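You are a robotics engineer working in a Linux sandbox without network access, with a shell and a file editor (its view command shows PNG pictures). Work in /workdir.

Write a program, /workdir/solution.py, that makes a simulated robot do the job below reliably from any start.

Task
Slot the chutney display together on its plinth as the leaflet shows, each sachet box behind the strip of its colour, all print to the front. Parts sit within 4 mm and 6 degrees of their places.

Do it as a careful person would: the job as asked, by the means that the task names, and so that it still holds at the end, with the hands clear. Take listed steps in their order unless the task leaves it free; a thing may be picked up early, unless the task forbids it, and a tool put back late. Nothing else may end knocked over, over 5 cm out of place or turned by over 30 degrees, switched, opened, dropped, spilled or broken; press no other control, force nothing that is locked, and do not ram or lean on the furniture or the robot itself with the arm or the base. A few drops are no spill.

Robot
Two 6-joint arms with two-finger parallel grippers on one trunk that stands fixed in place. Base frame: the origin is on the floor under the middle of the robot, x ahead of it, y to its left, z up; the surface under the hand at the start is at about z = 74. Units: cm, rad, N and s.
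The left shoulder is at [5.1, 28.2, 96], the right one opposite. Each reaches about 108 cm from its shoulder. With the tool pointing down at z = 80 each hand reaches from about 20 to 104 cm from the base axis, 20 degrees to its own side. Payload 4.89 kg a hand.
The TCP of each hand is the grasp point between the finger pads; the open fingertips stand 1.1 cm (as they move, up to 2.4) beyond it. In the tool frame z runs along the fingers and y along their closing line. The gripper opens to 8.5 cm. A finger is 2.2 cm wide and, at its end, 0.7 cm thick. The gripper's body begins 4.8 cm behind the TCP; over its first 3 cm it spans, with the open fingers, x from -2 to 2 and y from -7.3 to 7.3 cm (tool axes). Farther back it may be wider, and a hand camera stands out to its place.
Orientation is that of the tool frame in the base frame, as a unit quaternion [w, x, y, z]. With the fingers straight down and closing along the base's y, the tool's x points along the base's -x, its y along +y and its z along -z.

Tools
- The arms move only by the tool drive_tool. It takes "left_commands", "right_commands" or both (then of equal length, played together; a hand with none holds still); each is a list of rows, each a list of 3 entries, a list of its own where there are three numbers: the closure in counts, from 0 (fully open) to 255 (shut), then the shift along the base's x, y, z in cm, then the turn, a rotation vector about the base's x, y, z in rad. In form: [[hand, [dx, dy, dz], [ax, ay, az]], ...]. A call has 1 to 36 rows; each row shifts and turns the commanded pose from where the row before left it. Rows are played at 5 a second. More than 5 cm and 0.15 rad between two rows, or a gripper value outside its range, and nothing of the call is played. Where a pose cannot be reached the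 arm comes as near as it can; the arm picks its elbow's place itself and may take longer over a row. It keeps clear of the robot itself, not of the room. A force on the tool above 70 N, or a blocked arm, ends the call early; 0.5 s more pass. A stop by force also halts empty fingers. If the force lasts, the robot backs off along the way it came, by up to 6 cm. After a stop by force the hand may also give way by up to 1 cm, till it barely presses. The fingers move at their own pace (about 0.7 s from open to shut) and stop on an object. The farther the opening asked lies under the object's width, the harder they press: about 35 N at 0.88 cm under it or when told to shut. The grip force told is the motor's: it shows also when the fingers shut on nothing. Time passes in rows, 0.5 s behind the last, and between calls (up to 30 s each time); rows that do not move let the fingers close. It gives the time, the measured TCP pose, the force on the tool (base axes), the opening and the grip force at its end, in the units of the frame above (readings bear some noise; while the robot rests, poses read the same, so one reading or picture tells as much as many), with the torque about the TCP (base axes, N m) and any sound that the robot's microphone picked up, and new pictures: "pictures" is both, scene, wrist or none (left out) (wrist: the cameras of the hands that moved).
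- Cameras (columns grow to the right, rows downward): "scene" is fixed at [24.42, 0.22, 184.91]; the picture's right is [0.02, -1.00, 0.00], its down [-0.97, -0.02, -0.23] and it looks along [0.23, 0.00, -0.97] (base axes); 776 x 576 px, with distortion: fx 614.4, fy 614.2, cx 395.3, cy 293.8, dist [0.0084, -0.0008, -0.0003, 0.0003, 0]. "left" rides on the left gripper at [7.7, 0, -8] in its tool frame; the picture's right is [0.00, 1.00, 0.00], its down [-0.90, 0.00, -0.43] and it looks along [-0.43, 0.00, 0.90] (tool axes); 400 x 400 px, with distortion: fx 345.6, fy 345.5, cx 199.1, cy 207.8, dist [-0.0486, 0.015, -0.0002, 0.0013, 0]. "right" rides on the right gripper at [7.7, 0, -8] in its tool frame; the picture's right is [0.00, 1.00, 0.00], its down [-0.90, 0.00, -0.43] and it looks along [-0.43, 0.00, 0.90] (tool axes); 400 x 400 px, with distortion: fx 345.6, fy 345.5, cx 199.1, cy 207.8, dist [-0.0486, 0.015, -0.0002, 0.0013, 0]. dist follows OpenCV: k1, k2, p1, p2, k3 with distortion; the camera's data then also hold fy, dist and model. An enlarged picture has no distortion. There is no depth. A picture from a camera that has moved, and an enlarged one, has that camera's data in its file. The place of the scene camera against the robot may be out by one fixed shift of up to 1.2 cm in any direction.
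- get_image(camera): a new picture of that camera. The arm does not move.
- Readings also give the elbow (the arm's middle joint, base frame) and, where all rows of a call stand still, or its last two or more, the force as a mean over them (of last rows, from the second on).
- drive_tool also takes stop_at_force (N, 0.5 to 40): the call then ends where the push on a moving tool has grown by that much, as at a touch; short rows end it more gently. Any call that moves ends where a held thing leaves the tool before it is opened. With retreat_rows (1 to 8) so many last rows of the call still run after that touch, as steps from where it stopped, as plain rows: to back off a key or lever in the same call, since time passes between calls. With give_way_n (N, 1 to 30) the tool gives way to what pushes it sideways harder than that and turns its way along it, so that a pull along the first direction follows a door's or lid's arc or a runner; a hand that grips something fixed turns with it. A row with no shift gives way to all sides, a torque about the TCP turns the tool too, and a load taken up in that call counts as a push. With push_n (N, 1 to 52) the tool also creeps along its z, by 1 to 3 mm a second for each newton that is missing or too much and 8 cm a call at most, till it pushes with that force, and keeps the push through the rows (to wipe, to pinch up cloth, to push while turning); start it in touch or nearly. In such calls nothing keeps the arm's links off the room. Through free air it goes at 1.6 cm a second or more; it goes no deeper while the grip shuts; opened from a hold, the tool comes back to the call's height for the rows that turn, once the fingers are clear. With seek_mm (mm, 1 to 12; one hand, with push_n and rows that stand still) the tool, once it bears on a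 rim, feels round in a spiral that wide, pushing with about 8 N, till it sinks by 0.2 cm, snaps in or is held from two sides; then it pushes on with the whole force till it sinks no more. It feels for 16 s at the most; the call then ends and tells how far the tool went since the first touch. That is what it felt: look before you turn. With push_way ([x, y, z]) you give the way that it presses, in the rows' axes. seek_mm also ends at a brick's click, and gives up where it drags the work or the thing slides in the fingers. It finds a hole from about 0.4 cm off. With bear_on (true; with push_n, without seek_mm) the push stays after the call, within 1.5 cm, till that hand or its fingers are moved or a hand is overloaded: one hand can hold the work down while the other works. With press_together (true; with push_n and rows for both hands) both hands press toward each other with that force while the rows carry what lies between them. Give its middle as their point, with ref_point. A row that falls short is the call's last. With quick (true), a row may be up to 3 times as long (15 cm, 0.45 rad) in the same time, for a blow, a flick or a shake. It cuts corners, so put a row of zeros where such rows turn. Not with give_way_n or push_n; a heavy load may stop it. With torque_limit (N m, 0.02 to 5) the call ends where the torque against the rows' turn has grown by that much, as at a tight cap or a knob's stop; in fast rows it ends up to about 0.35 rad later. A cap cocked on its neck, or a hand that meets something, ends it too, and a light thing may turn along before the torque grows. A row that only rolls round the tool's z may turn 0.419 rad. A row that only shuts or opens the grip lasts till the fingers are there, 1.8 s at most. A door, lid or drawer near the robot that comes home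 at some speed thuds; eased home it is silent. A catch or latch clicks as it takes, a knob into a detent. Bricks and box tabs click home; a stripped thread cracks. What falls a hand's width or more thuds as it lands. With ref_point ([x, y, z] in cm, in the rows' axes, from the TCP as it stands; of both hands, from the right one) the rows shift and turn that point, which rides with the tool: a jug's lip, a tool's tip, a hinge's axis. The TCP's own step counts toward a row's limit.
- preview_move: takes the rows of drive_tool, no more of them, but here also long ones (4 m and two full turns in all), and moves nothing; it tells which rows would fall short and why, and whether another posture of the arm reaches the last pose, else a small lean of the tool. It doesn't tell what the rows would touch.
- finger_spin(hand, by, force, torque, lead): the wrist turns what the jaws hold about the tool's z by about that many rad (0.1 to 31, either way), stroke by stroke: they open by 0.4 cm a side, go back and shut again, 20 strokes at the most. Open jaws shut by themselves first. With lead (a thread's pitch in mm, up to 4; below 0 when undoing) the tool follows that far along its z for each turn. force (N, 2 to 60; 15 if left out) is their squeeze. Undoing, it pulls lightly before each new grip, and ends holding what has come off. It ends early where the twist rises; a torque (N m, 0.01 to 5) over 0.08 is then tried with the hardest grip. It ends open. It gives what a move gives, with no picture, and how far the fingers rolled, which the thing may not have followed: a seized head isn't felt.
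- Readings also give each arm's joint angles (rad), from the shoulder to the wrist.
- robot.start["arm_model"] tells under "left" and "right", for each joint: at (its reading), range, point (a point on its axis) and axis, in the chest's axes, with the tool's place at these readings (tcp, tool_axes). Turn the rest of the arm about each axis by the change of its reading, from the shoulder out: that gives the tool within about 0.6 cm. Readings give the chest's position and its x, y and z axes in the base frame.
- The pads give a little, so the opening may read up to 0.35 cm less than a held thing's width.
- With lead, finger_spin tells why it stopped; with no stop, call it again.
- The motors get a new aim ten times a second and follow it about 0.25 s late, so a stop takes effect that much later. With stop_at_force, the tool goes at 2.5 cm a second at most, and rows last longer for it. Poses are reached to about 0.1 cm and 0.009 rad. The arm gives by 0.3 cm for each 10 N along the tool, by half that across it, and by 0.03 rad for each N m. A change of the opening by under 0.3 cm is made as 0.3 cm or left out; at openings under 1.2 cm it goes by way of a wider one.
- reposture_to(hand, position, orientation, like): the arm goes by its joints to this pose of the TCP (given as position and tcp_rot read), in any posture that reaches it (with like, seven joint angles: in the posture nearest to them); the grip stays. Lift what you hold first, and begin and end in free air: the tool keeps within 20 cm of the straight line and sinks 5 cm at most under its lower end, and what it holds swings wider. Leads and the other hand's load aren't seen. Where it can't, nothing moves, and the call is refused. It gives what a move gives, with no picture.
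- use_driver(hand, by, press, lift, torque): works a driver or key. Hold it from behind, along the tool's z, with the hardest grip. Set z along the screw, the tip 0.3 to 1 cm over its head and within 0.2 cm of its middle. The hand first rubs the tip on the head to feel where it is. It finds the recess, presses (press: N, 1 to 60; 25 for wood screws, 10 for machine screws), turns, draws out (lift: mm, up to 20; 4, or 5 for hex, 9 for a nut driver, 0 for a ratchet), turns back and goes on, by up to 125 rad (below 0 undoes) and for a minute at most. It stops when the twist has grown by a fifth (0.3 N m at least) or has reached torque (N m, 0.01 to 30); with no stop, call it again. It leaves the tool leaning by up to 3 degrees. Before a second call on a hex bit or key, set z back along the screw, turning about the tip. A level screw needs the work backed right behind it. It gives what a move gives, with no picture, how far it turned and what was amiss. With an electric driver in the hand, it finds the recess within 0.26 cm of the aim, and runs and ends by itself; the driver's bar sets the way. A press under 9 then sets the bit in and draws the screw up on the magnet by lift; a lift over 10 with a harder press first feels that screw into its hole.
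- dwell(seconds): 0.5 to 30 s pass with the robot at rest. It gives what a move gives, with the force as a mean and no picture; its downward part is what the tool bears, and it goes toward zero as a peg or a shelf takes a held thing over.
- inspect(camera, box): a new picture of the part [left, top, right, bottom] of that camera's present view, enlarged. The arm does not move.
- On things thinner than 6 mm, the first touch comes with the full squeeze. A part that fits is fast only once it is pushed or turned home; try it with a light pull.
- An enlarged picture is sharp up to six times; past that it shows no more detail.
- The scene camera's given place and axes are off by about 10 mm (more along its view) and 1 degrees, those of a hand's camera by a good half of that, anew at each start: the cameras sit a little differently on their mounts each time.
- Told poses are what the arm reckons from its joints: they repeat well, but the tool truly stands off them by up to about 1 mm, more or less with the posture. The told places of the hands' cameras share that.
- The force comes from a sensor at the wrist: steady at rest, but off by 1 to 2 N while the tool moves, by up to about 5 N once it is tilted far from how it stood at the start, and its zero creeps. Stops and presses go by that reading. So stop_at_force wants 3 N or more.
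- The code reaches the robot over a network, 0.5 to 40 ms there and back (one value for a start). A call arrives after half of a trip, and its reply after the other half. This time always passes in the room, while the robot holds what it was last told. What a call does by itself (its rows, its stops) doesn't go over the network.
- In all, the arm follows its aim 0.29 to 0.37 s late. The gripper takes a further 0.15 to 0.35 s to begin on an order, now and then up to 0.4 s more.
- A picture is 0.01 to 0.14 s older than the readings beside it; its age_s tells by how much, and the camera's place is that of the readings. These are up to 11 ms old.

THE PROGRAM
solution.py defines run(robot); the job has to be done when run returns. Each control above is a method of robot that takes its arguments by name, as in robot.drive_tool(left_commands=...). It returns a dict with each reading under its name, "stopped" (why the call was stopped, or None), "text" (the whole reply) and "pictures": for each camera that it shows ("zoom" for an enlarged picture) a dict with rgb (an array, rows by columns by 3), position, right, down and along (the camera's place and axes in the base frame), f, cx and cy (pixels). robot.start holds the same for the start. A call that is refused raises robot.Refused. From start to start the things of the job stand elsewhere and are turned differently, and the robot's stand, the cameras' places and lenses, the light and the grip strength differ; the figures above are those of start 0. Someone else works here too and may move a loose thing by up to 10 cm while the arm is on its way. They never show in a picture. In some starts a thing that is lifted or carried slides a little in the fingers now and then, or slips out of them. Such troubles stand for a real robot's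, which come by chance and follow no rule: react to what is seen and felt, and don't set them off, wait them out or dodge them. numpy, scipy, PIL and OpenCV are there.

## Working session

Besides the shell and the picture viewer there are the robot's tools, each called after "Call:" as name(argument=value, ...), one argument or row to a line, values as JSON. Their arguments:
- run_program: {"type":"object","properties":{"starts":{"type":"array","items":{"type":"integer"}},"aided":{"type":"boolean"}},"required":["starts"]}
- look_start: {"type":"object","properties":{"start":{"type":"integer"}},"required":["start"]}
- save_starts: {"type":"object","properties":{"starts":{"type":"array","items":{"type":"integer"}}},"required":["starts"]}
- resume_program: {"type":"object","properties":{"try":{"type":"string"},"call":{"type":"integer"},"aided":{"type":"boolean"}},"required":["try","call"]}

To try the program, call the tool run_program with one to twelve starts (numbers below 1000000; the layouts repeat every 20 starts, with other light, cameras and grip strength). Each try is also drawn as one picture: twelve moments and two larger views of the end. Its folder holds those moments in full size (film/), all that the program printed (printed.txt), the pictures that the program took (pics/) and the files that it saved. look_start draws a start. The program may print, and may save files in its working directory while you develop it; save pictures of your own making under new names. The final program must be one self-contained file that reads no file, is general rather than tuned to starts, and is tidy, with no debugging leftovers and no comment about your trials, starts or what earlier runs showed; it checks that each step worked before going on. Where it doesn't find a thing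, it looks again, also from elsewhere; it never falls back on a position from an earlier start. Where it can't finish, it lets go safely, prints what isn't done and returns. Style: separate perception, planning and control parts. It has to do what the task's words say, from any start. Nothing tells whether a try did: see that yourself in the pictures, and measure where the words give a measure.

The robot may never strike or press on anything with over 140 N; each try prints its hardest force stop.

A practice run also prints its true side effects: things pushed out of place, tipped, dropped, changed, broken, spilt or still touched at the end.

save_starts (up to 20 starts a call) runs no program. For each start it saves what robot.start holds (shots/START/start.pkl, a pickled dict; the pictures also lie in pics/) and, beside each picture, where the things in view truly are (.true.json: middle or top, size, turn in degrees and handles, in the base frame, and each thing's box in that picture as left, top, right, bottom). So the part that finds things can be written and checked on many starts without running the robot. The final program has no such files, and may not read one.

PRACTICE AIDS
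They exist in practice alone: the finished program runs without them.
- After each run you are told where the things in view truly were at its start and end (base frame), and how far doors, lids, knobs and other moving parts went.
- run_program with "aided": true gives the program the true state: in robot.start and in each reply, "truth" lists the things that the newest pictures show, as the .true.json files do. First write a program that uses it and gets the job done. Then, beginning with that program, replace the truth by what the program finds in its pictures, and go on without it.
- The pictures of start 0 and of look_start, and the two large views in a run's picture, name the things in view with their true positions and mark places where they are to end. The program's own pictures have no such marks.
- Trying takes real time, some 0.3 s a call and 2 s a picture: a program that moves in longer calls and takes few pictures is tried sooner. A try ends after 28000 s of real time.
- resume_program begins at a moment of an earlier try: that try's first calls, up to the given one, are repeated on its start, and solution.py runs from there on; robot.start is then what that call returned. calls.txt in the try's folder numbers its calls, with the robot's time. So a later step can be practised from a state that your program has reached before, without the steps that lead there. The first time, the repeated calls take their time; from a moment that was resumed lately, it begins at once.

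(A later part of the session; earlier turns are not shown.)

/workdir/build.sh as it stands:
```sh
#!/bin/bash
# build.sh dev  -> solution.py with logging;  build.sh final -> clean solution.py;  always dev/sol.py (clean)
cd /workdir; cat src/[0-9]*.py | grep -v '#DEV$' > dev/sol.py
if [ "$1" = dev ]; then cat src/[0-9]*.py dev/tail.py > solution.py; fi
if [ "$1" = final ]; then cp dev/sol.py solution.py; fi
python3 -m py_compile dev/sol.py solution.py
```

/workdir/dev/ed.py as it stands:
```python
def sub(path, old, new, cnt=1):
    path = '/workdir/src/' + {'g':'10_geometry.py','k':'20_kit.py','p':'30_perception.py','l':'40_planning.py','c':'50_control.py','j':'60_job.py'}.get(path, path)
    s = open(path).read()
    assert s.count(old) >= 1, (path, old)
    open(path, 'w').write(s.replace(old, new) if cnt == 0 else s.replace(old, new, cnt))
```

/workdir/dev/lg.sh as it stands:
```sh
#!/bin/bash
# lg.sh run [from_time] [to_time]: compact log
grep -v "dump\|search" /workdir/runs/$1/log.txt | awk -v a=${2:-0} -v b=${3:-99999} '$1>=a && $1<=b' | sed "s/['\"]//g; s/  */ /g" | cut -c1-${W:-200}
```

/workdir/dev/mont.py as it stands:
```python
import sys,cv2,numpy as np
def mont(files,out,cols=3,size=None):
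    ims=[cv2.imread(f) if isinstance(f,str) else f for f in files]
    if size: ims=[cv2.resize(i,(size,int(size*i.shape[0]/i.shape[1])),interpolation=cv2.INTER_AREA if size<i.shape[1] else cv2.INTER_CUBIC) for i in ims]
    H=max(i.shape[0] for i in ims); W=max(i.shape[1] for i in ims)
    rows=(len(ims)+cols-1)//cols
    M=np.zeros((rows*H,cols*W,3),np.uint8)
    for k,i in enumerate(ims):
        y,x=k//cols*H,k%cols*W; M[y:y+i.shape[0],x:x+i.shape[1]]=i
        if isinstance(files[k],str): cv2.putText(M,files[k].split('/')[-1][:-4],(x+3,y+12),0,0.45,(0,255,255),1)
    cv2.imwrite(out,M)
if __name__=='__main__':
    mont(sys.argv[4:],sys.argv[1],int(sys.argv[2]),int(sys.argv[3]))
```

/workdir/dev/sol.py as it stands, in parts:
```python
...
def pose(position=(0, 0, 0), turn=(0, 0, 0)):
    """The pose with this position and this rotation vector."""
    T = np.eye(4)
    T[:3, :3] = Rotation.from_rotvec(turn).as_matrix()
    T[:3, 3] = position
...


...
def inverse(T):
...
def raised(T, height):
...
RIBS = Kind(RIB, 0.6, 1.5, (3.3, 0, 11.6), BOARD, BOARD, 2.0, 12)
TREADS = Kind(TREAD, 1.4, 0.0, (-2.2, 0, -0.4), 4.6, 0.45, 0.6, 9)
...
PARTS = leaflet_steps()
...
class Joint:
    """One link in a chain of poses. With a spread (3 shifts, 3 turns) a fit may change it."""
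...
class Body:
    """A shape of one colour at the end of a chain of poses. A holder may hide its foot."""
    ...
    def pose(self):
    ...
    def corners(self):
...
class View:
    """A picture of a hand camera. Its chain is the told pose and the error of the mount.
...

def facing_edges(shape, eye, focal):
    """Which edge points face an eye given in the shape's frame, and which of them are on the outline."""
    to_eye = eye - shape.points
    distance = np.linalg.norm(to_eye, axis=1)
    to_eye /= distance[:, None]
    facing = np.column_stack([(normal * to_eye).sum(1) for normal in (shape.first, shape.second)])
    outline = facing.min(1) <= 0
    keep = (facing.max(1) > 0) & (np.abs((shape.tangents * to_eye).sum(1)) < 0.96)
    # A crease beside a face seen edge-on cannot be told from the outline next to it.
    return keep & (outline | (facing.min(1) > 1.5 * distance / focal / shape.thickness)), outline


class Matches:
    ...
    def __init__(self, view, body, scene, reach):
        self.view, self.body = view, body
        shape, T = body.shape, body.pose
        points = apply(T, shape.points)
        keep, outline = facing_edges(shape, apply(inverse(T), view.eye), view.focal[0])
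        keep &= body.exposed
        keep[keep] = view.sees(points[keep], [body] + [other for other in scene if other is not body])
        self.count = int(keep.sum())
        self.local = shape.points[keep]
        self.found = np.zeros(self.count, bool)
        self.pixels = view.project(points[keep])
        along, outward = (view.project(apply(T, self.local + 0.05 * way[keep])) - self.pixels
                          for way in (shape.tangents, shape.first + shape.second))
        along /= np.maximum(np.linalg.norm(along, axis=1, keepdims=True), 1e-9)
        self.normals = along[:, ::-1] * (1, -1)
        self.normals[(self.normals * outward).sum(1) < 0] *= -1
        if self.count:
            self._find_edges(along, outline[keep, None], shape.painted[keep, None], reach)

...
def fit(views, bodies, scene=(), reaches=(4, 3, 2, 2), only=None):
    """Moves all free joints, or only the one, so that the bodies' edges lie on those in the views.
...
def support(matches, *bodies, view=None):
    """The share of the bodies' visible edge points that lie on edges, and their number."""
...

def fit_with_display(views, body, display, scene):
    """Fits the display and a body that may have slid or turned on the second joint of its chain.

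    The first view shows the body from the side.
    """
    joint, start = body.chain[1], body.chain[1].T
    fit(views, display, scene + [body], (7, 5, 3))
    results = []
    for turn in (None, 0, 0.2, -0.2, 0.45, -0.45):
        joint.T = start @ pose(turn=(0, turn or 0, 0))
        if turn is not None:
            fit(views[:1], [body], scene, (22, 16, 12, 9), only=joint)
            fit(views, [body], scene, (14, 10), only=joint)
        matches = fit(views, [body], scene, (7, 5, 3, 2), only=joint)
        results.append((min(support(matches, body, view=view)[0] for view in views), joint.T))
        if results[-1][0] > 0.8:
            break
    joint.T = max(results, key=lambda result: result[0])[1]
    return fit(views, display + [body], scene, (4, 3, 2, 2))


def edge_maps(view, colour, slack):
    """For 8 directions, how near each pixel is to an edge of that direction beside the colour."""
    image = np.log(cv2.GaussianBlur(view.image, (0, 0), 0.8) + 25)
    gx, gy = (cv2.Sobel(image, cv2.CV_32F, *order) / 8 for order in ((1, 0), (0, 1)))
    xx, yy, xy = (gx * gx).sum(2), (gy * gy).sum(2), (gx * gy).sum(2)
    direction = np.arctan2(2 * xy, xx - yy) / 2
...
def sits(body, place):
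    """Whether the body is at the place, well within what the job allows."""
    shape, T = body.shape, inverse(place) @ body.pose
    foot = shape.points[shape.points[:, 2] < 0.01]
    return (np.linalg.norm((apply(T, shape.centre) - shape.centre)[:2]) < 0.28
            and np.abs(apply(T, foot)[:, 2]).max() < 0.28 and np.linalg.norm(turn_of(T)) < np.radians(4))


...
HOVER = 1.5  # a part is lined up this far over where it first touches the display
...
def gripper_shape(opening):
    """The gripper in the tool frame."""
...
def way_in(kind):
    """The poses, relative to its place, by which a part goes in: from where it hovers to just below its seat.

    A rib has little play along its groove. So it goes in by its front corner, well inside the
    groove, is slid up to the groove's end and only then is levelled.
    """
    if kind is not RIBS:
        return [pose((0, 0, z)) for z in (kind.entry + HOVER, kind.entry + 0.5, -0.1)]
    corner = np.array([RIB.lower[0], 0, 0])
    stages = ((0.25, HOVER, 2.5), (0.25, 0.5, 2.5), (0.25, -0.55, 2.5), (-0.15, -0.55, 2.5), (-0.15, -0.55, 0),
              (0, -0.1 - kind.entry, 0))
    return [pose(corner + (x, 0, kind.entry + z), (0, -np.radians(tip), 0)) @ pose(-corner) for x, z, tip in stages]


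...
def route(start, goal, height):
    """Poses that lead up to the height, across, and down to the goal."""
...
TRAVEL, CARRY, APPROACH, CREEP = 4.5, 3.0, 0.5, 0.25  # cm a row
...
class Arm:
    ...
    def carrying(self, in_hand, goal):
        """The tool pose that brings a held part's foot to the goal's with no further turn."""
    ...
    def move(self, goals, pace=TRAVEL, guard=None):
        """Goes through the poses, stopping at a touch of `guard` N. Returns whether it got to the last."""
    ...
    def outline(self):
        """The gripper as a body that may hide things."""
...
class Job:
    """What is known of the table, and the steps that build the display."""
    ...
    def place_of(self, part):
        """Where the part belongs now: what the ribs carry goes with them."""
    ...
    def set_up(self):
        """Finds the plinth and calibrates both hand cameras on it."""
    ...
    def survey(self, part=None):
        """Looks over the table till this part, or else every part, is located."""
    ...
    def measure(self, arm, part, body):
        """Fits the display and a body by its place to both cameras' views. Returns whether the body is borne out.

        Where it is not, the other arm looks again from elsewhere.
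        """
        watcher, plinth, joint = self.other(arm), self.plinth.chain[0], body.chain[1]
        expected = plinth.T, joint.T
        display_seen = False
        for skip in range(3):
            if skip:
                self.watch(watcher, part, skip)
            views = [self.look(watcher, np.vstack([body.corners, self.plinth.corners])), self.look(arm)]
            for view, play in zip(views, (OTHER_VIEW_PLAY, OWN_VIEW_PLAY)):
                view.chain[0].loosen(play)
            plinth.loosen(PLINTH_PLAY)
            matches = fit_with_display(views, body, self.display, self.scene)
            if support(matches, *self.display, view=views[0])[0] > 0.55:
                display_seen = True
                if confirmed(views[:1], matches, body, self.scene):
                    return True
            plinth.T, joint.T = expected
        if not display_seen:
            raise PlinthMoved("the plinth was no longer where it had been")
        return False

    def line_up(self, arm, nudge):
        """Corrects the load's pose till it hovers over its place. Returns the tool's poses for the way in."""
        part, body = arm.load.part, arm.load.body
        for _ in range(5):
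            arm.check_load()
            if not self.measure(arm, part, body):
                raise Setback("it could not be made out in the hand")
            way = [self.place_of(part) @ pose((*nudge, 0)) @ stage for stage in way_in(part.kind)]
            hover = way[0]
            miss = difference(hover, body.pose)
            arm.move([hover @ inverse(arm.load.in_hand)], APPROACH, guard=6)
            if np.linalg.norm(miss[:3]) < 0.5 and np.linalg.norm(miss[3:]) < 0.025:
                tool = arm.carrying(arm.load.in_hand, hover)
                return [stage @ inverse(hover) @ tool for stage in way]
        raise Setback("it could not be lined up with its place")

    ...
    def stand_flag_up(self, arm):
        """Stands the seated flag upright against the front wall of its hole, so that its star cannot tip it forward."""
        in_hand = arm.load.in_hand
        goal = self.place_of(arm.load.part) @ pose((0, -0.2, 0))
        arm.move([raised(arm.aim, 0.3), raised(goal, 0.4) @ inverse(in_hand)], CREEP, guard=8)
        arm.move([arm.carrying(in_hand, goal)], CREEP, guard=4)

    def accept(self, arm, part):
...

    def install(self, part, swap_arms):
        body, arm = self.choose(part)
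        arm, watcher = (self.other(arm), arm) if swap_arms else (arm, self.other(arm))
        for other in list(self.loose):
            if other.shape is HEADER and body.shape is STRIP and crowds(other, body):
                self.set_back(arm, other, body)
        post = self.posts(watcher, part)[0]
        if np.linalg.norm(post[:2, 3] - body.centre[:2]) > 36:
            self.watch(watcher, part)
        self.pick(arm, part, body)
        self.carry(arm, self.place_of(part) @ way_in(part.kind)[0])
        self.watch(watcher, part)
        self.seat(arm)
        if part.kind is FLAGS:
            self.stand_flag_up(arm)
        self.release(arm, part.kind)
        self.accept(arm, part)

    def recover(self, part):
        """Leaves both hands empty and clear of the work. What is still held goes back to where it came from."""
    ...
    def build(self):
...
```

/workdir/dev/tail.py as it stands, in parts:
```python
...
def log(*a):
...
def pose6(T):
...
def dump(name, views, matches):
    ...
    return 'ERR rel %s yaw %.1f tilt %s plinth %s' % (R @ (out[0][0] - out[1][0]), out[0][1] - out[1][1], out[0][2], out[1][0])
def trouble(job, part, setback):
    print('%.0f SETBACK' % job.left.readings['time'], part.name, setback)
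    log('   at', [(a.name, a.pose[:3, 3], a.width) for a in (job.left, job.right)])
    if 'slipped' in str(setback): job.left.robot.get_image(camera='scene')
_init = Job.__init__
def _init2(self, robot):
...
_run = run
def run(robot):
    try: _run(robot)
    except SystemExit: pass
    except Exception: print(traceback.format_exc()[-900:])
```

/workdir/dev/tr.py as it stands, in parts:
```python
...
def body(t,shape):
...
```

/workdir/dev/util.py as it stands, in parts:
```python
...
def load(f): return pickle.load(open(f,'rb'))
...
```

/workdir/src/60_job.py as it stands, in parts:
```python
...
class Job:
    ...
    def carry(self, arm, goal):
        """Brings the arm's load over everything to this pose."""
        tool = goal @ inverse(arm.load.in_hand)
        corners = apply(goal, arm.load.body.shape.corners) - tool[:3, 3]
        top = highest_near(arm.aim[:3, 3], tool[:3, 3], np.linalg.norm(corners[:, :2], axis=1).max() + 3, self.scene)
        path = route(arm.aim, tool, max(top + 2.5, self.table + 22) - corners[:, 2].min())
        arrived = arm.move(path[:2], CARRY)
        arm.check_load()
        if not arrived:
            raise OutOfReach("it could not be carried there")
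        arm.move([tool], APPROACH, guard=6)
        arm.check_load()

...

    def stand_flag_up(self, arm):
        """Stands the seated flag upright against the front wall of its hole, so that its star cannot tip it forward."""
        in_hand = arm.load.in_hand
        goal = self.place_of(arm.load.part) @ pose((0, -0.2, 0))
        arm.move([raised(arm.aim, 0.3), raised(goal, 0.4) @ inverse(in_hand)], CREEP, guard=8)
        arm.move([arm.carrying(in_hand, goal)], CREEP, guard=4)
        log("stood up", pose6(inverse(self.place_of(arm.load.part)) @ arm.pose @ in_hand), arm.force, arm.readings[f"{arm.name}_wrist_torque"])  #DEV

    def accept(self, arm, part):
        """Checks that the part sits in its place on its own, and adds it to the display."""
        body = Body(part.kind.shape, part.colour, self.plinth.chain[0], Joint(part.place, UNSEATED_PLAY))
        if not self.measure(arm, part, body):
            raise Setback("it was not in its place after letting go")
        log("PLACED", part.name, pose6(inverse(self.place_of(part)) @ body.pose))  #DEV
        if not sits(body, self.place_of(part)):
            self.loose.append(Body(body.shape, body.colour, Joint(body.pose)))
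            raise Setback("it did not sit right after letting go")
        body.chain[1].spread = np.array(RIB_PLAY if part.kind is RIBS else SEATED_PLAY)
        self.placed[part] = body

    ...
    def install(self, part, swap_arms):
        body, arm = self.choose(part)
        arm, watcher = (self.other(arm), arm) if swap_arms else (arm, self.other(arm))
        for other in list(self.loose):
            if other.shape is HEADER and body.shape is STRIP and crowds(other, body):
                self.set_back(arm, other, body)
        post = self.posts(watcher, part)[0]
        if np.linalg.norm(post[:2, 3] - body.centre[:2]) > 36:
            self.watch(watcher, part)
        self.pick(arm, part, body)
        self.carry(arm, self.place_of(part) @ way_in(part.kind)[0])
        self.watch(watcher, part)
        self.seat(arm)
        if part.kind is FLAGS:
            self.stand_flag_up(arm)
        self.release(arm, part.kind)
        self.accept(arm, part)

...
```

View /tmp/a.jpg

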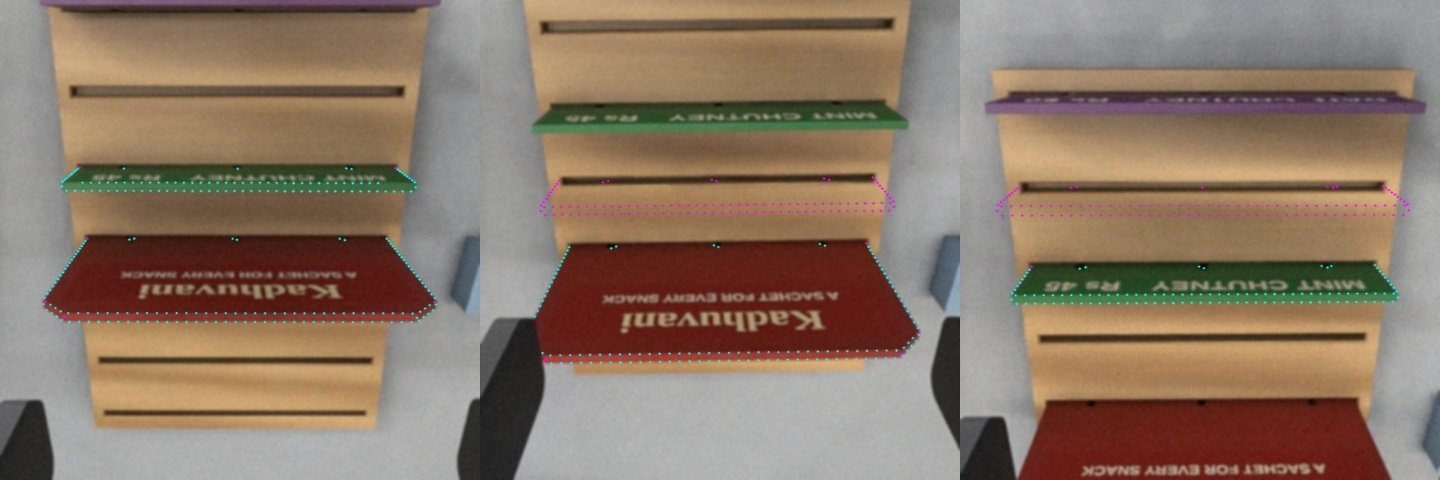

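```bash
cd /workdir && cat dev/util.py dev/ed.py; ls runs/022_start2/pics | sed -n '1,12p' | tr '\n' ' '; sed -n '60,66p' runs/022_start2/calls.txt; du -sh runs; df -h /workdir | tail -1; grep "dump" runs/022_start2/log.txt | awk '$1>=405 && $1<=432' | tr '\n' ';' | sed 's/  */ /g'; W=100 dev/lg.sh 022_start2 405 432 | grep "support"; python3 -c "
import cv2,numpy as np
cv2.imwrite('/tmp/a.jpg',cv2.imread('runs/022_start2/d036.jpg'))"
```

```text
import sys,pickle,json,glob,time; sys.path.insert(0,'/workdir/dev')
import numpy as np, cv2
np.set_printoptions(precision=2,suppress=True,linewidth=170)
import sol
from sol import *
from mont import mont
D2R=np.pi/180
def load(f): return pickle.load(open(f,'rb'))
def toolpose(p,h):
    pos,q,_=p[h+'_pose']; return pose(pos,Rotation.from_quat([q[1],q[2],q[3],q[0]]).as_rotvec())
def overlay(view,matches,s=2):
    im=np.clip(view.image*min(2.0,120/view.image.mean()),0,255).astype(np.uint8)[:,:,::-1]
    im=cv2.resize(im,None,fx=s,fy=s,interpolation=cv2.INTER_CUBIC)
    for m in matches:
        if m.view is not view or not m.count: continue
        px=view.project(apply(m.body.pose,m.local)); ok=m.found&(abs(m.misfit())<1)
        for p,o in zip(px,ok):
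            c=tuple(np.round(((p+0.5)*s-0.5)*4).astype(int)); cv2.circle(im,c,4 if s>1 else 2,(0,255,0) if o else (0,0,255),-1,cv2.LINE_AA,2)
    return im
def rectify(view,T,axes,ur,vr,level,s=100,lines=None):
    u=np.arange(ur[0],ur[1],1/s); v=np.arange(vr[1],vr[0],-1/s)
    P=np.zeros((len(v),len(u),3)); P[...,axes[0]]=u[None]; P[...,axes[1]]=v[:,None]; P[...,3-sum(axes)]=level
    im=sample(view.image,view.project(apply(T,P))); im=np.clip(im*min(2.5,130/im.mean()),0,255).astype(np.uint8)[:,:,::-1].copy()
    for a in np.arange(np.ceil(ur[0]*2)/2,ur[1],0.5):
        for b in np.arange(np.ceil(vr[0]*2)/2,vr[1],0.5): cv2.circle(im,(int(round((a-ur[0])*s)),int(round((vr[1]-b)*s))),1,(255,255,0),-1)
        if a%1==0: cv2.putText(im,'%d'%a,(int((a-ur[0])*s)-5,24),0,0.4,(255,255,0))
    for b in np.arange(np.ceil(vr[0]),vr[1]): cv2.putText(im,'%d'%b,(2,int((vr[1]-b)*s)+4),0,0.4,(255,255,0))
    for ring in lines or []:
        q=np.c_[(ring[:,0]-ur[0])*s,(vr[1]-ring[:,1])*s]; cv2.polylines(im,[np.round(q*4).astype(np.int32)],True,(0,0,255),1,cv2.LINE_AA,2)
    return im
def pic(run,name):
    f=glob.glob(f'/workdir/runs/{run}/pics/{name}*.json')[0]; p=json.load(open(f)); p['rgb']=cv2.imread(f[:-5]+'.png')[:,:,::-1].copy(); return p
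def pose6(T):
    d = difference(np.eye(4), T); return '[%5.2f %5.2f %5.2f | %5.2f %5.2f %5.2f]' % (*d[:3], *np.degrees(d[3:]))
def recal(run,x,y,yaw):
    """mounts and tints from the calibration pictures of a run"""
    out={}
    for h,sl in (('right',slice(2,8)),('left',slice(1,7))):
        names=sorted(os.path.basename(f)[:-5] for f in glob.glob(f'/workdir/runs/{run}/pics/*_{h}.json'))[sl]
        M=Joint(np.eye(4)); vs=[View(pic(run,n),M) for n in names]; pl=Body(PLINTH,'maroon',Joint(upright(x,y,74,yaw*D2R)))
        assert calibrate(vs,M,pl); out[h]=(M,np.median([v.tint for v in vs],0),pl)
    return out
import os
def sub(path, old, new, cnt=1):
    path = '/workdir/src/' + {'g':'10_geometry.py','k':'20_kit.py','p':'30_perception.py','l':'40_planning.py','c':'50_control.py','j':'60_job.py'}.get(path, path)
    s = open(path).read()
    assert s.count(old) >= 1, (path, old)
    open(path, 'w').write(s.replace(old, new) if cnt == 0 else s.replace(old, new, cnt))
000_left.json 000_left.png 000_right.json 000_right.png 000_scene.json 000_scene.png 010_right.json 010_right.png 013_right.json 013_right.png 017_right.json 017_right.png 60 86.0 s preview_move
61 86.0 s preview_move
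62 88.2 s drive_tool
63 88.2 s get_image
64 88.9 s preview_move
65 88.9 s preview_move
66 91.0 s drive_tool
1.5G	runs
/dev/vda        252G  3.0G   79G   4% /
 414 dump 36 measure; 416 dump 37 measure; 418 dump 38 measure; 426 dump 39 measure; 431 dump 40 measure; 414 support [0.40/71, 0.88/50, 0.86/184, 0.40/19] slip [ 1.01 0.05 1.04 | -1.43 -7.80 0.58] plinth 
 416 support [0.55/85, 0.47/26, 0.82/179, 0.40/19] slip [-2.35 0.02 -0.07 | -1.16 -0.31 0.08] plinth
 418 support [0.93/118, 0.45/22, 0.80/171, 0.45/21] slip [ 0.13 0.02 -0.15 | -0.17 0.05 0.14] plinth
 426 support [0.93/96, 0.60/28, 0.80/160, 0.46/13] slip [ 0.14 0.00 -0.14 | -0.06 -0.10 -0.05] plint
 431 support [0.94/113, 0.98/86, 0.81/164, 0.39/18] slip [ 0.03 0.04 0.07 | -0.01 -0.11 -0.02] plint
```

View /tmp/a.jpg

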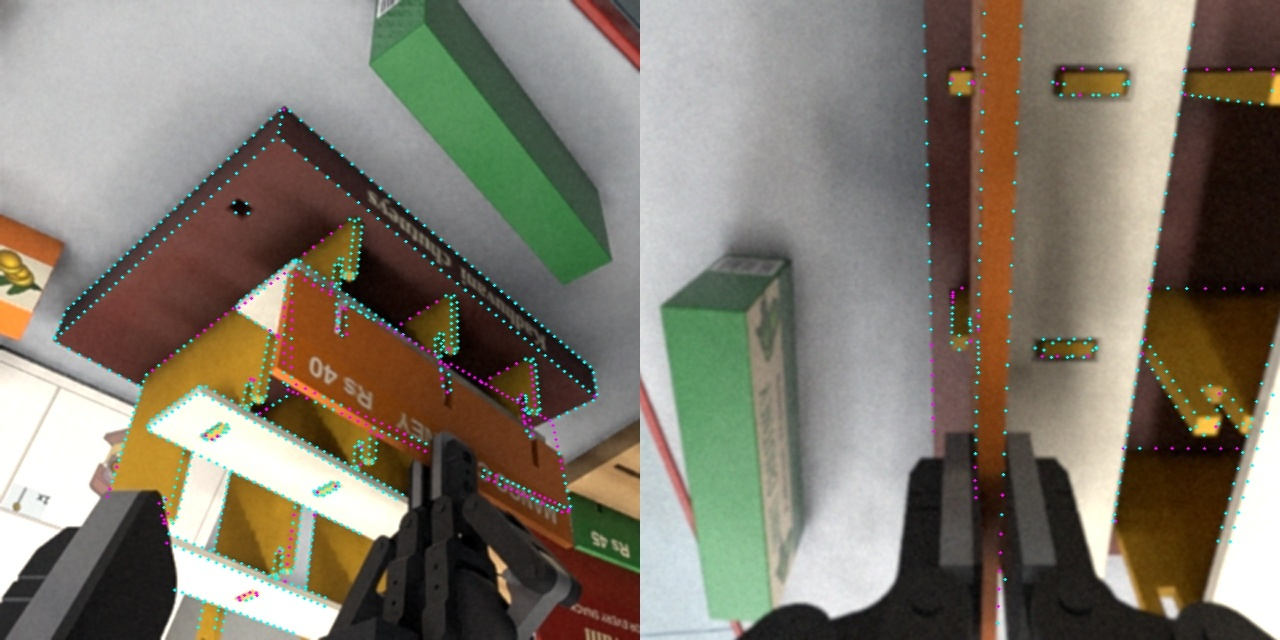

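```bash
cd /workdir && cat > dev/snap.py <<'E'

# ---- dev only: snapshots ----
import pickle, io, os
def _named():
    g = globals(); d = {k: v for k, v in g.items() if isinstance(v, (Shape, Kind)) or (isinstance(v, type) and k in ('Job', 'Arm', 'Load', 'Body', 'Joint', 'Grasp'))}
    d.update({'part:' + p.name: p for p in PARTS}); return d
_view_init = View.__init__
def _view_init2(self, picture, mount, screens=(), tint=None):
    _view_init(self, picture, mount, screens, tint); self._picture = picture
View.__init__ = _view_init2
def freeze(obj, path):
    names = {id(v): k for k, v in _named().items()}
    class P(pickle.Pickler):
        def persistent_id(self, o):
            if id(o) in names: return ('name', names[id(o)])
            if isinstance(o, Shape): return ('grip', round(2 * o.prisms[0].lower[1], 1))
            if hasattr(o, 'drive_tool') and not isinstance(o, type): return ('robot',)
            if isinstance(o, View):
                p = {k: v for k, v in o._picture.items() if k != 'rgb'}
                return ('view', p, cv2.imencode('.png', np.ascontiguousarray(o._picture['rgb']))[1].tobytes(), o.chain, o.screens, o.tint)
            if isinstance(o, dict) and 'pictures' in o: return ('readings', {k: v for k, v in o.items() if k not in ('pictures', 'truth')})
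    with open(path, 'wb') as f: P(f, 4).dump(obj)
def thaw(path, robot=None):
    names = _named(); shared = {}
    class U(pickle.Unpickler):
        def persistent_load(self, p):
            if p[0] == 'name': return names[p[1]]
            if p[0] == 'grip': return gripper_shape(p[1])
            if p[0] == 'robot': return robot
            if p[0] == 'readings': shared.update(p[1]); shared['pictures'] = {}; return shared
            v = View(dict(p[1], rgb=cv2.imdecode(np.frombuffer(p[2], np.uint8), 1)), p[3][1], p[4], p[5]); v.chain = p[3]; return v
    return U(open(path, 'rb')).load()
E
python3 - <<'E'
s=open('/workdir/dev/tail.py').read()
s=s.replace('''def trouble(job, part, setback):
''','''class _Counter:
    def __init__(self, robot, n=0): self._r, self.n, self.start, self.Refused = robot, n, robot.start, robot.Refused
    def __getattr__(self, k):
        f = getattr(self._r, k)
        def call(**a):
            self.n += 1; return f(**a)
        return call
def checkpoint(job, tag):
    n = job.left.robot.n; freeze(job, 'c%04d.pkl' % n); log('   checkpoint', n, tag)
def keep(name, *things):
    freeze(things, 'm%03d.pkl' % (_N[0] + 1))
def trouble(job, part, setback):
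''')
s=s.replace('''    if 'slipped' in str(setback): job.left.robot.get_image(camera='scene')
''','''    checkpoint(job, 'setback')
''')
s=s.replace('''    try: _run(robot)
''','''    try: experiment(robot) if 'experiment' in globals() else _run(_Counter(robot))
''')
s+='''def resumed(robot, run, n):
    job = thaw('/workdir/runs/%s/c%04d.pkl' % (run, n), _Counter(robot, n)); _JOB[0] = job
    job.left.readings.update({k: v for k, v in robot.start.items() if k != 'text'}); return job
'''
open('/workdir/dev/tail.py','w').write(s)
s=open('/workdir/build.sh').read().replace('src/[0-9]*.py dev/tail.py >','src/[0-9]*.py dev/snap.py dev/tail.py $2 >')
open('/workdir/build.sh','w').write(s)
s=open('/workdir/dev/util.py').read()
s+='''exec(open('/workdir/dev/snap.py').read(), sol.__dict__); thaw=sol.thaw
'''
open('/workdir/dev/util.py','w').write(s)
s=open('/workdir/dev/lg.sh').read().replace('dump\\|search','dump\\|search\\|checkpoint'); open('/workdir/dev/lg.sh','w').write(s)

import sys; sys.path.insert(0,'/workdir/dev')
from ed import sub
# creases
sub('p','''def facing_edges(shape, eye, focal):
    """Which edge points face an eye given in the shape's frame, and which of them are on the outline."""''','''def facing_edges(shape, eye, focal, reach=0.5):
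    """Which edge points face an eye given in the shape's frame, and which of them are on the outline."""''')
sub('p','''    # A crease beside a face seen edge-on cannot be told from the outline next to it.
    return keep & (outline | (facing.min(1) > 1.5 * distance / focal / shape.thickness)), outline''','''    # A crease is left out where the outline lies within a search's reach of it, in pixels.
    return keep & (outline | (facing.min(1) * shape.thickness * focal / distance > reach + 1)), outline''')
sub('p','view.eye), view.focal[0])\n        keep &= body.exposed','view.eye), view.focal[0], reach)\n        keep &= body.exposed')
# slide
sub('p','''def fit_with_display(views, body, display, scene):
    """Fits the display and a body that may have slid or turned on the second joint of its chain.

    The first view shows the body from the side.
    """
    joint, start = body.chain[1], body.chain[1].T
    fit(views, display, scene + [body], (7, 5, 3))
    results = []''','''def follow_slide(views, body, scene):
    """Fits a body that may have slid or turned on the second joint of its chain. The first view shows it best."""
    joint, start = body.chain[1], body.chain[1].T
    results = []''')
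sub('p','''        results.append((min(support(matches, body, view=view)[0] for view in views), joint.T))
        if results[-1][0] > 0.8:''','''        results.append((support(matches, body)[0], joint.T))
        if results[-1][0] > 0.85:''')
sub('p','''    joint.T = max(results, key=lambda result: result[0])[1]
    return fit(views, display + [body], scene, (4, 3, 2, 2))
''','''    joint.T = max(results, key=lambda result: result[0])[1]


def fit_with_display(views, body, display, scene):
    """Fits the display and a body by it, first each alone and then both together."""
    fit(views, display, scene + [body], (7, 5, 3))
    follow_slide(views, body, scene)
    return fit(views, display + [body], scene, (4, 3, 2, 2))
''')
sub('j','''            matches = fit_with_display(''','''            keep("measure", views, body, self.display, self.scene, _TRUTH)  #DEV
            matches = fit_with_display(''')
# tread way in
sub('l','''    A rib has little play along its groove. So it goes in by its front corner, well inside the
    groove, is slid up to the groove's end and only then is levelled.
    """
    if kind is not RIBS:
        return [pose((0, 0, z)) for z in (kind.entry + HOVER, kind.entry + 0.5, -0.1)]
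''','''    A tread comes down well in front of the next step and is then moved back. A rib has little
    play along its groove. So it goes in by its front corner, well inside the groove, is slid up
    to the groove's end and only then is levelled.
    """
    if kind is not RIBS:
        front = -0.6 if kind is TREADS else 0
        return [pose((0, y, z)) for y, z in ((front, kind.entry + HOVER), (0, kind.entry + 0.5), (0, -0.1))]
''')
sub('j','''            arm.move([hover @ inverse(arm.load.in_hand)], APPROACH, guard=6)
''','''            tool = hover @ inverse(arm.load.in_hand)
            arm.move(route(arm.aim, tool, arm.aim[2, 3]), APPROACH, guard=6)
''')
# flag
sub('j','''        """Stands the seated flag upright against the front wall of its hole, so that its star cannot tip it forward."""
        in_hand = arm.load.in_hand
        goal = self.place_of(arm.load.part) @ pose((0, -0.2, 0))
        arm.move([raised(arm.aim, 0.3), raised(goal, 0.4) @ inverse(in_hand)], CREEP, guard=8)
        arm.move([arm.carrying(in_hand, goal)], CREEP, guard=4)
''','''        """Sets the seated flag's foot against the front wall of its hole, so that its star cannot tip it forward."""
        in_hand, place = arm.load.in_hand, self.place_of(arm.load.part)
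        leaning_back = place @ pose((0, -0.2, 0), (-0.02, 0, 0))
        arm.move([raised(arm.aim, 0.3), raised(leaning_back, 0.4) @ inverse(in_hand)], CREEP, guard=8)
        arm.move([arm.carrying(in_hand, leaning_back)], CREEP, guard=4)
        log("leaning", pose6(inverse(self.place_of(arm.load.part)) @ arm.pose @ in_hand), arm.force, arm.readings[f"{arm.name}_wrist_torque"])  #DEV
        arm.move([place @ pose((0, -0.05, 0.05)) @ inverse(in_hand)], CREEP, guard=6)
''')
sub('j','''    def install(self, part, swap_arms):
''','''    def install(self, part, swap_arms):
        checkpoint(self, part.name)  #DEV
''')
E
cat > dev/exp_flag.py <<'E'
def experiment(robot):
    job = Job(_Counter(robot)); job.set_up()
    part = PARTS[-1]
    job.survey(part)
    for k in range(5):
        try:
            job.install(part, False); body = job.placed.pop(part); job.loose.append(Body(body.shape, body.colour, Joint(body.pose)))
        except Setback as s:
            log('SETBACK', s); job.recover(part)
E
./build.sh dev dev/exp_flag.py
```

```text
(no output)
```

Call:
run_program(
  starts=[0,8],
  aided=true,
)

```text
start 0: the program ran to its end; ended at 366 s after 224 calls; force stops 0; side effects: none; picture: runs/023_start0/film.png
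truly, at the start (base frame, cm): display plinth middle [53.8, 4.0, 75.2], turned -91.0 degrees; stepped rib middle [62.3, 39.2, 84.0], turned -80.0 degrees; stepped rib middle [67.2, 40.1, 84.0], turned -80.0 degrees; stepped rib middle [72.1, 40.9, 84.0], turned -80.0 degrees; display tread middle [36.8, -25.5, 75.6], turned -93.0 degrees; orange front strip middle [47.5, 36.5, 77.6], turned -80.0 degrees; mango sachet box middle [63.1, -20.5, 76.8], turned -91.0 degrees; display tread middle [45.1, -25.8, 75.6], turned -93.0 degrees; green front strip middle [52.4, 37.4, 77.6], turned -80.0 degrees; mint sachet box middle [38.5, 1.6, 76.8], turned -94.0 degrees; display tread middle [53.3, -26.2, 75.6], turned -93.0 degrees; purple front strip middle [42.6, 35.6, 77.6], turned -80.0 degrees; date sachet box middle [67.5, -22.0, 76.8], turned -90.0 degrees; red header board middle [57.3, 38.3, 81.1], turned -80.0 degrees; star flag middle [60.8, -35.6, 85.2], turned -88.0 degrees; leaflet middle [79.4, -18.0, 87.3], turned -90.0 degrees
truly, at the end (base frame, cm): display plinth middle [53.8, 4.0, 75.2], turned -91.0 degrees; stepped rib middle [62.3, 39.2, 84.0], turned -80.0 degrees; stepped rib middle [67.2, 40.1, 84.0], turned -80.0 degrees; stepped rib middle [72.1, 40.9, 84.0], turned -80.0 degrees; display tread middle [36.8, -25.5, 75.6], turned -93.0 degrees; orange front strip middle [47.5, 36.5, 77.6], turned -80.0 degrees; mango sachet box middle [63.1, -20.5, 76.8], turned -91.0 degrees; display tread middle [45.1, -25.8, 75.6], turned -93.0 degrees; green front strip middle [52.4, 37.4, 77.6], turned -80.0 degrees; mint sachet box middle [38.5, 1.6, 76.8], turned -94.0 degrees; display tread middle [53.3, -26.2, 75.6], turned -93.0 degrees; purple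 front strip middle [42.6, 35.6, 77.6], turned -80.0 degrees; date sachet box middle [67.5, -22.0, 76.8], turned -90.0 degrees; red header board middle [57.3, 38.3, 81.1], turned -80.0 degrees; star flag middle [47.4, -7.7, 85.2], turned -91.0 degrees; tread rest middle [45.1, -25.8, 74.7], turned -93.0 degrees

start 8: the program ran to its end; ended at 399 s after 245 calls; force stops 0; side effects: none; picture: runs/023_start8/film.png
truly, at the start (base frame, cm): display plinth middle [64.4, -2.3, 75.2], turned -92.0 degrees; stepped rib middle [73.7, 30.3, 84.0], turned -86.0 degrees; stepped rib middle [78.7, 30.6, 84.0], turned -86.0 degrees; stepped rib middle [83.7, 30.9, 84.0], turned -86.0 degrees; display tread middle [46.5, -31.2, 75.6], turned -82.0 degrees; orange front strip middle [58.7, 29.4, 77.6], turned -86.0 degrees; mango sachet box middle [71.0, -25.9, 76.8], turned -94.0 degrees; display tread middle [54.7, -30.0, 75.6], turned -82.0 degrees; green front strip middle [63.7, 29.7, 77.6], turned -86.0 degrees; mint sachet box middle [47.0, -0.4, 76.8], turned -116.0 degrees; display tread middle [62.9, -28.8, 75.6], turned -82.0 degrees; purple front strip middle [53.7, 29.0, 77.6], turned -86.0 degrees; date sachet box middle [77.0, -27.0, 76.8], turned -92.0 degrees; red header board middle [68.7, 30.0, 81.1], turned -86.0 degrees; star flag middle [70.7, -41.2, 85.2], turned -107.0 degrees; flag foot middle [71.3, -41.3, 75.5], turned -107.0 degrees
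truly, at the end (base frame, cm): display plinth middle [64.4, -2.3, 75.2], turned -92.0 degrees; stepped rib middle [73.7, 30.3, 84.0], turned -86.0 degrees; stepped rib middle [83.7, 30.9, 84.0], turned -86.0 degrees; display tread middle [46.5, -31.2, 75.6], turned -82.0 degrees; orange front strip middle [58.7, 29.4, 77.6], turned -86.0 degrees; mango sachet box middle [71.0, -25.9, 76.8], turned -94.0 degrees; display tread middle [54.7, -30.0, 75.6], turned -82.0 degrees; green front strip middle [63.7, 29.7, 77.6], turned -86.0 degrees; mint sachet box middle [47.0, -0.4, 76.8], turned -116.0 degrees; display tread middle [62.9, -28.8, 75.6], turned -82.0 degrees; purple front strip middle [53.7, 29.0, 77.6], turned -86.0 degrees; date sachet box middle [77.0, -27.0, 76.8], turned -92.0 degrees; red header board middle [68.7, 30.0, 81.1], turned -86.0 degrees; star flag middle [57.5, -14.0, 85.2], turned -92.0 degrees; tread rest middle [54.7, -30.0, 74.7], turned -82.0 degrees; leaflet middle [90.2, -19.9, 87.3], turned -90.0 degrees
```

```bash
cd /workdir; for r in 023_start0 023_start8; do echo == $r; W=125 dev/lg.sh $r | grep "feel \|seated\|stood\|leaning\|PLACED f\|lowered\|SETB\|grasp y\|NOTE" | sed 's/opening.*//' ; done
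```

```text
== 023_start0
 83 grasp yellow [ 60.83 -35.6 85.13] yaw -87.9 tilt 2.7 
 112 lowered flag 0.03 [-1.1, 0.0, 7.3] [-0.07, 0.04, -0.01]
 112 seated? [ 0.00 0.02 0.05 | 0.04 0.00 -0.13]
 115 leaning [-0.01 -0.08 0.05 | -0.69 0.08 -0.13] [1.1 0.7 1.4] [0.01, -0.18, -0.01]
 116 stood up [-0.00 -0.14 0.06 | -0.04 0.09 -0.13] [0.9 0. 3.2] [0.01, -0.05, -0.01]
 122 PLACED flag [-0.02 0.00 0.01 | 0.51 1.62 0.03]
 122 SETBACK it did not sit right after letting go
 138 grasp yellow [47.43 -8.18 85.19] yaw -90.8 tilt 1.8 
 168 lowered flag 1.75 [0.2, 0.0, 0.5] [0.03, 0.01, 0.01]
 186 feel [ 0. -0.22 -1.76]
 186 seated? [-0.03 0.01 0.05 | 0.32 0.91 -0.92]
 189 leaning [-0.02 -0.11 0.05 | -0.73 0.02 -0.19] [ 2. -0.3 1.4] [0.06, -0.36, -0.01]
 190 stood up [ 0.00 -0.11 0.05 | -0.08 0.02 -0.28] [0.6 0.2 0. ] [0.0, -0.06, -0.01]
 196 PLACED flag [-0.07 0.03 0.00 | 2.51 0.06 0.06]
 196 SETBACK it did not sit right after letting go
 212 grasp yellow [47.11 -7.86 85.18] yaw -90.8 tilt 2.7 
 243 lowered flag 0.01 [-0.3, 0.0, 3.7] [-0.05, 0.07, 0.0]
 243 seated? [-0.02 0.03 0.03 | -0.22 -0.15 0.26]
 246 leaning [ 0.02 -0.11 0.05 | -0.62 -0.23 -0.14] [ 1.5 -0.4 1.4] [-0.07, -0.27, 0.0]
 247 stood up [ 0.05 -0.07 0.06 | -0.14 -0.07 -0.31] [0. 1. 0.7] [0.06, 0.05, 0.01]
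 253 PLACED flag [-0.00 0.05 0.01 | 2.55 0.00 0.05]
 253 SETBACK it did not sit right after letting go
 269 grasp yellow [47.06 -7.89 85.16] yaw -90.8 tilt 2.7 
 299 lowered flag 0.04 [-0.7, -0.2, 6.7] [-0.04, 0.07, 0.01]
 299 seated? [ 0.01 0.02 0.05 | -0.07 -0.12 -0.07]
 302 leaning [ 0.02 -0.16 0.14 | -0.64 -0.05 -0.07] [1.6 0.2 0.2] [-0.03, -0.36, -0.01]
 304 stood up [ 0.02 -0.13 0.04 | -0.15 -0.04 -0.07] [0.1 0. 0.9] [0.03, 0.03, 0.01]
 309 PLACED flag [ 0.01 0.03 -0.03 | 1.41 -0.07 0.05]
 325 grasp yellow [47.28 -7.89 85.18] yaw -90.8 tilt 1.6 
 356 lowered flag 0.02 [-0.3, 0.0, 5.9] [-0.07, 0.03, 0.01]
 356 seated? [ 0.00 -0.03 0.04 | 0.04 -0.17 -0.04]
 358 leaning [ 0.08 -0.10 0.07 | -0.69 -0.10 -0.03] [0.6 0.5 1.2] [0.04, -0.23, 0.0]
 360 stood up [ 0.02 -0.10 0.05 | 0.04 -0.17 -0.04] [ 1.2 -0.3 0.4] [-0.12, -0.09, 0.0]
 366 PLACED flag [ 0.00 0.00 0.01 | 0.50 -1.18 0.16]
== 023_start8
 94 grasp yellow [ 70.71 -41.11 85.12] yaw -107.1 tilt 2.7 
 124 lowered flag 0.06 [-0.5, -0.3, 6.0] [-0.04, 0.07, 0.01]
 124 seated? [-0.12 0.01 0.03 | 0.02 0.12 0.09]
 127 leaning [-0.05 -0.16 0.05 | -0.96 0.43 0.09] [1.6 1.2 1.6] [0.22, -0.35, 0.01]
 129 stood up [-0.02 -0.12 0.03 | 0.02 0.12 0.09] [0.1 0. 0.8] [0.02, -0.07, 0.0]
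 135 PLACED flag [ 0.04 -0.02 0.04 | 0.34 -2.73 -0.07]
 135 SETBACK it did not sit right after letting go
 151 grasp yellow [ 57.76 -13.57 85.22] yaw -92.2 tilt 2.7 
 181 lowered flag 1.83 [0.6, 0.1, 0.5] [0.01, -0.09, 0.01]
 185 feel [ 0.12 0.11 -1.77]
 185 seated? [-0.03 -0.06 0.04 | -0.35 -0.12 -0.13]
 188 leaning [-0.02 -0.18 0.06 | -0.84 0.20 -0.13] [2.3 0.7 1.6] [0.16, -0.41, 0.01]
 189 stood up [ 0.02 -0.13 0.05 | -0.27 -0.03 -0.29] [0.8 1.3 0.2] [0.2, -0.09, 0.01]
 195 PLACED flag [-0.02 0.04 0.00 | 2.65 -0.02 0.03]
 195 SETBACK it did not sit right after letting go
 211 grasp yellow [ 57.39 -14.01 85.19] yaw -92.2 tilt 2.8 
 244 lowered flag 0.57 [0.5, -0.7, 0.9] [0.1, 0.08, 0.02]
 261 feel [ 0.25 0.04 -0.04]
 261 NOTE again
 272 lowered flag 0.02 [0.1, 0.4, 4.7] [0.01, 0.19, 0.03]
 272 seated? [ 0.00 -0.00 0.03 | -0.25 -0.03 -0.00]
 275 leaning [ 0.03 -0.18 0.05 | -1.31 -0.13 -0.00] [1. 0.4 1.8] [0.03, -0.05, 0.01]
 276 stood up [ 0.04 -0.20 0.04 | -0.57 -0.20 -0.00] [1.6 0.4 3.1] [0.16, -0.04, 0.0]
 282 PLACED flag [ 0.02 0.01 0.01 | 0.28 0.95 -0.11]
 299 grasp yellow [ 57.75 -14.22 85.18] yaw -92.3 tilt 1.2 
 330 lowered flag -0.15 [0.6, -0.1, 0.7] [0.06, 0.12, 0.0]
 330 seated? [-0.10 -0.01 0.03 | -0.65 0.05 0.16]
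 333 leaning [ 0.03 -0.20 0.03 | -0.97 -0.12 0.16] [2.8 0.3 1.8] [0.18, -0.24, 0.0]
 335 stood up [ 0.02 -0.19 0.01 | -0.32 -0.11 -0.00] [ 1.4 0.4 -0.3] [0.12, -0.1, 0.02]
 341 PLACED flag [-0.01 -0.02 0.01 | 0.09 -1.18 -0.06]
 356 grasp yellow [ 57.78 -13.84 85.21] yaw -92.3 tilt 1.2 
 388 lowered flag 0.04 [-0.3, -0.4, 3.1] [0.04, 0.06, 0.01]
 388 seated? [-0.05 0.01 0.01 | -0.35 0.02 0.03]
 391 leaning [-0.04 -0.18 0.09 | -0.92 0.09 0.02] [ 2.2 -0.6 1. ] [0.15, -0.3, 0.0]
 393 stood up [-0.05 -0.11 0.11 | -0.03 0.03 0.51] [ 1.7 0.5 -0.2] [0.11, -0.05, 0.01]
 399 PLACED flag [ 0.01 0.03 0.02 | 1.65 -0.14 0.23]
```

```bash
cd /workdir && python3 - <<'E'
import sys; sys.path.insert(0,'/workdir/dev')
from ed import sub
s=open('src/60_job.py').read()
a=s.index('    def stand_flag_up'); b=s.index('    def accept')
s=s[:a]+'''    def prop_flag(self, arm):
        """Leans the seated flag lightly on the side wall of its hole, so that its star cannot tip it forward."""
        in_hand = arm.load.in_hand
        goal = self.place_of(arm.load.part) @ pose((0, -0.1, 0), (-0.005, 0.018, 0))
        arm.move([raised(arm.aim, 0.3), raised(goal, 0.4) @ inverse(in_hand)], CREEP, guard=8)
        arm.move([arm.carrying(in_hand, goal)], CREEP, guard=4)
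        log("stood up", pose6(inverse(self.place_of(arm.load.part)) @ arm.pose @ in_hand), arm.force, arm.readings[f"{arm.name}_wrist_torque"])  #DEV

'''+s[b:]
s=s.replace('self.stand_flag_up(arm)','self.prop_flag(arm)')
open('src/60_job.py','w').write(s)
sub('j','''        path = route(arm.aim, tool, max(top + 2.5, self.table + 22) - corners[:, 2].min())
''','''        far = np.linalg.norm((tool - arm.aim)[:2, 3]) > 2
        path = route(arm.aim, tool, max(top + 2.5, self.table + 22) - corners[:, 2].min() if far else 0)
''')
sub('p','[:2]) < 0.28\n','[:2]) < 0.32\n')
E
sed -i 's/range(5)/range(8)/' dev/exp_flag.py; ./build.sh dev dev/exp_flag.py
```

```text
(no output)
```

Call:
run_program(
  starts=[6,9],
  aided=true,
)

```text
start 6: the program ran to its end; ended at 472 s after 314 calls; force stops 0; side effects: none; picture: runs/024_start6/film.png
truly, at the start (base frame, cm): display plinth middle [41.6, -11.3, 75.2], turned -91.0 degrees; stepped rib middle [49.9, 19.2, 84.0], turned -102.0 degrees; stepped rib middle [54.7, 18.2, 84.0], turned -102.0 degrees; stepped rib middle [59.6, 17.1, 84.0], turned -102.0 degrees; display tread middle [27.9, -41.4, 75.6], turned -84.0 degrees; orange front strip middle [35.2, 22.4, 77.6], turned -102.0 degrees; mango sachet box middle [52.7, -35.1, 76.8], turned -89.0 degrees; display tread middle [36.2, -40.5, 75.6], turned -84.0 degrees; green front strip middle [40.1, 21.4, 77.6], turned -102.0 degrees; mint sachet box middle [25.0, -7.2, 76.8], turned -94.0 degrees; display tread middle [44.4, -39.6, 75.6], turned -84.0 degrees; purple front strip middle [30.3, 23.5, 77.6], turned -102.0 degrees; date sachet box middle [57.5, -37.0, 76.8], turned -90.0 degrees; red header board middle [45.0,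 20.3, 81.1], turned -102.0 degrees; star flag middle [51.0, -51.4, 85.2], turned -88.0 degrees; flag foot middle [51.6, -51.4, 75.5], turned -88.0 degrees
truly, at the end (base frame, cm): display plinth middle [41.5, -13.2, 75.2], turned -90.0 degrees; stepped rib middle [49.9, 19.2, 84.0], turned -102.0 degrees; stepped rib middle [54.7, 18.2, 84.0], turned -102.0 degrees; stepped rib middle [59.6, 17.1, 84.0], turned -102.0 degrees; display tread middle [27.9, -41.4, 75.6], turned -84.0 degrees; orange front strip middle [35.2, 22.4, 77.6], turned -102.0 degrees; mango sachet box middle [52.7, -35.1, 76.8], turned -89.0 degrees; display tread middle [36.2, -40.5, 75.6], turned -84.0 degrees; green front strip middle [40.1, 21.4, 77.6], turned -102.0 degrees; mint sachet box middle [25.0, -7.2, 76.8], turned -94.0 degrees; display tread middle [44.4, -39.6, 75.6], turned -84.0 degrees; purple front strip middle [30.3, 23.5, 77.6], turned -102.0 degrees; date sachet box middle [57.5, -37.0, 76.8], turned -90.0 degrees; red header board middle [45.0, 20.3, 81.1], turned -102.0 degrees; star flag middle [34.8, -25.2, 85.2], turned -90.0 degrees; tread rest middle [36.2, -40.5, 74.7], turned -84.0 degrees

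start 9: the program ran to its end; ended at 491 s after 316 calls; force stops 0; side effects: none; picture: runs/024_start9/film.png
truly, at the start (base frame, cm): display plinth middle [60.7, -5.9, 75.2], turned -83.0 degrees; stepped rib middle [63.7, 29.6, 84.0], turned -81.0 degrees; stepped rib middle [68.7, 30.3, 84.0], turned -81.0 degrees; stepped rib middle [73.6, 31.1, 84.0], turned -81.0 degrees; display tread middle [41.8, -35.1, 75.6], turned -82.0 degrees; orange front strip middle [48.9, 27.2, 77.6], turned -81.0 degrees; mango sachet box middle [67.1, -31.7, 76.8], turned -92.0 degrees; display tread middle [50.0, -33.9, 75.6], turned -82.0 degrees; green front strip middle [53.9, 28.0, 77.6], turned -81.0 degrees; mint sachet box middle [42.0, -2.9, 76.8], turned -99.0 degrees; display tread middle [58.3, -32.6, 75.6], turned -82.0 degrees; purple front strip middle [44.0, 26.4, 77.6], turned -81.0 degrees; date sachet box middle [72.1, -31.1, 76.8], turned -90.0 degrees; red header board middle [58.8, 28.8, 81.1], turned -81.0 degrees; star flag middle [69.3, -44.4, 85.2], turned -81.0 degrees; flag foot middle [69.8, -44.3, 75.5], turned -81.0 degrees
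truly, at the end (base frame, cm): display plinth middle [60.7, -5.9, 75.2], turned -83.0 degrees; stepped rib middle [63.7, 29.6, 84.0], turned -81.0 degrees; stepped rib middle [68.7, 30.3, 84.0], turned -81.0 degrees; stepped rib middle [73.6, 31.1, 84.0], turned -81.0 degrees; display tread middle [41.8, -35.1, 75.6], turned -82.0 degrees; orange front strip middle [48.9, 27.2, 77.6], turned -81.0 degrees; mango sachet box middle [67.1, -31.7, 76.8], turned -92.0 degrees; display tread middle [50.0, -33.9, 75.6], turned -82.0 degrees; green front strip middle [53.9, 28.0, 77.6], turned -81.0 degrees; mint sachet box middle [42.0, -2.9, 76.8], turned -99.0 degrees; display tread middle [58.3, -32.6, 75.6], turned -82.0 degrees; purple front strip middle [44.0, 26.4, 77.6], turned -81.0 degrees; date sachet box middle [72.1, -31.1, 76.8], turned -90.0 degrees; red header board middle [58.8, 28.8, 81.1], turned -81.0 degrees; star flag middle [56.1, -19.0, 85.2], turned -83.0 degrees; tread rest middle [50.0, -33.9, 74.7], turned -82.0 degrees
```

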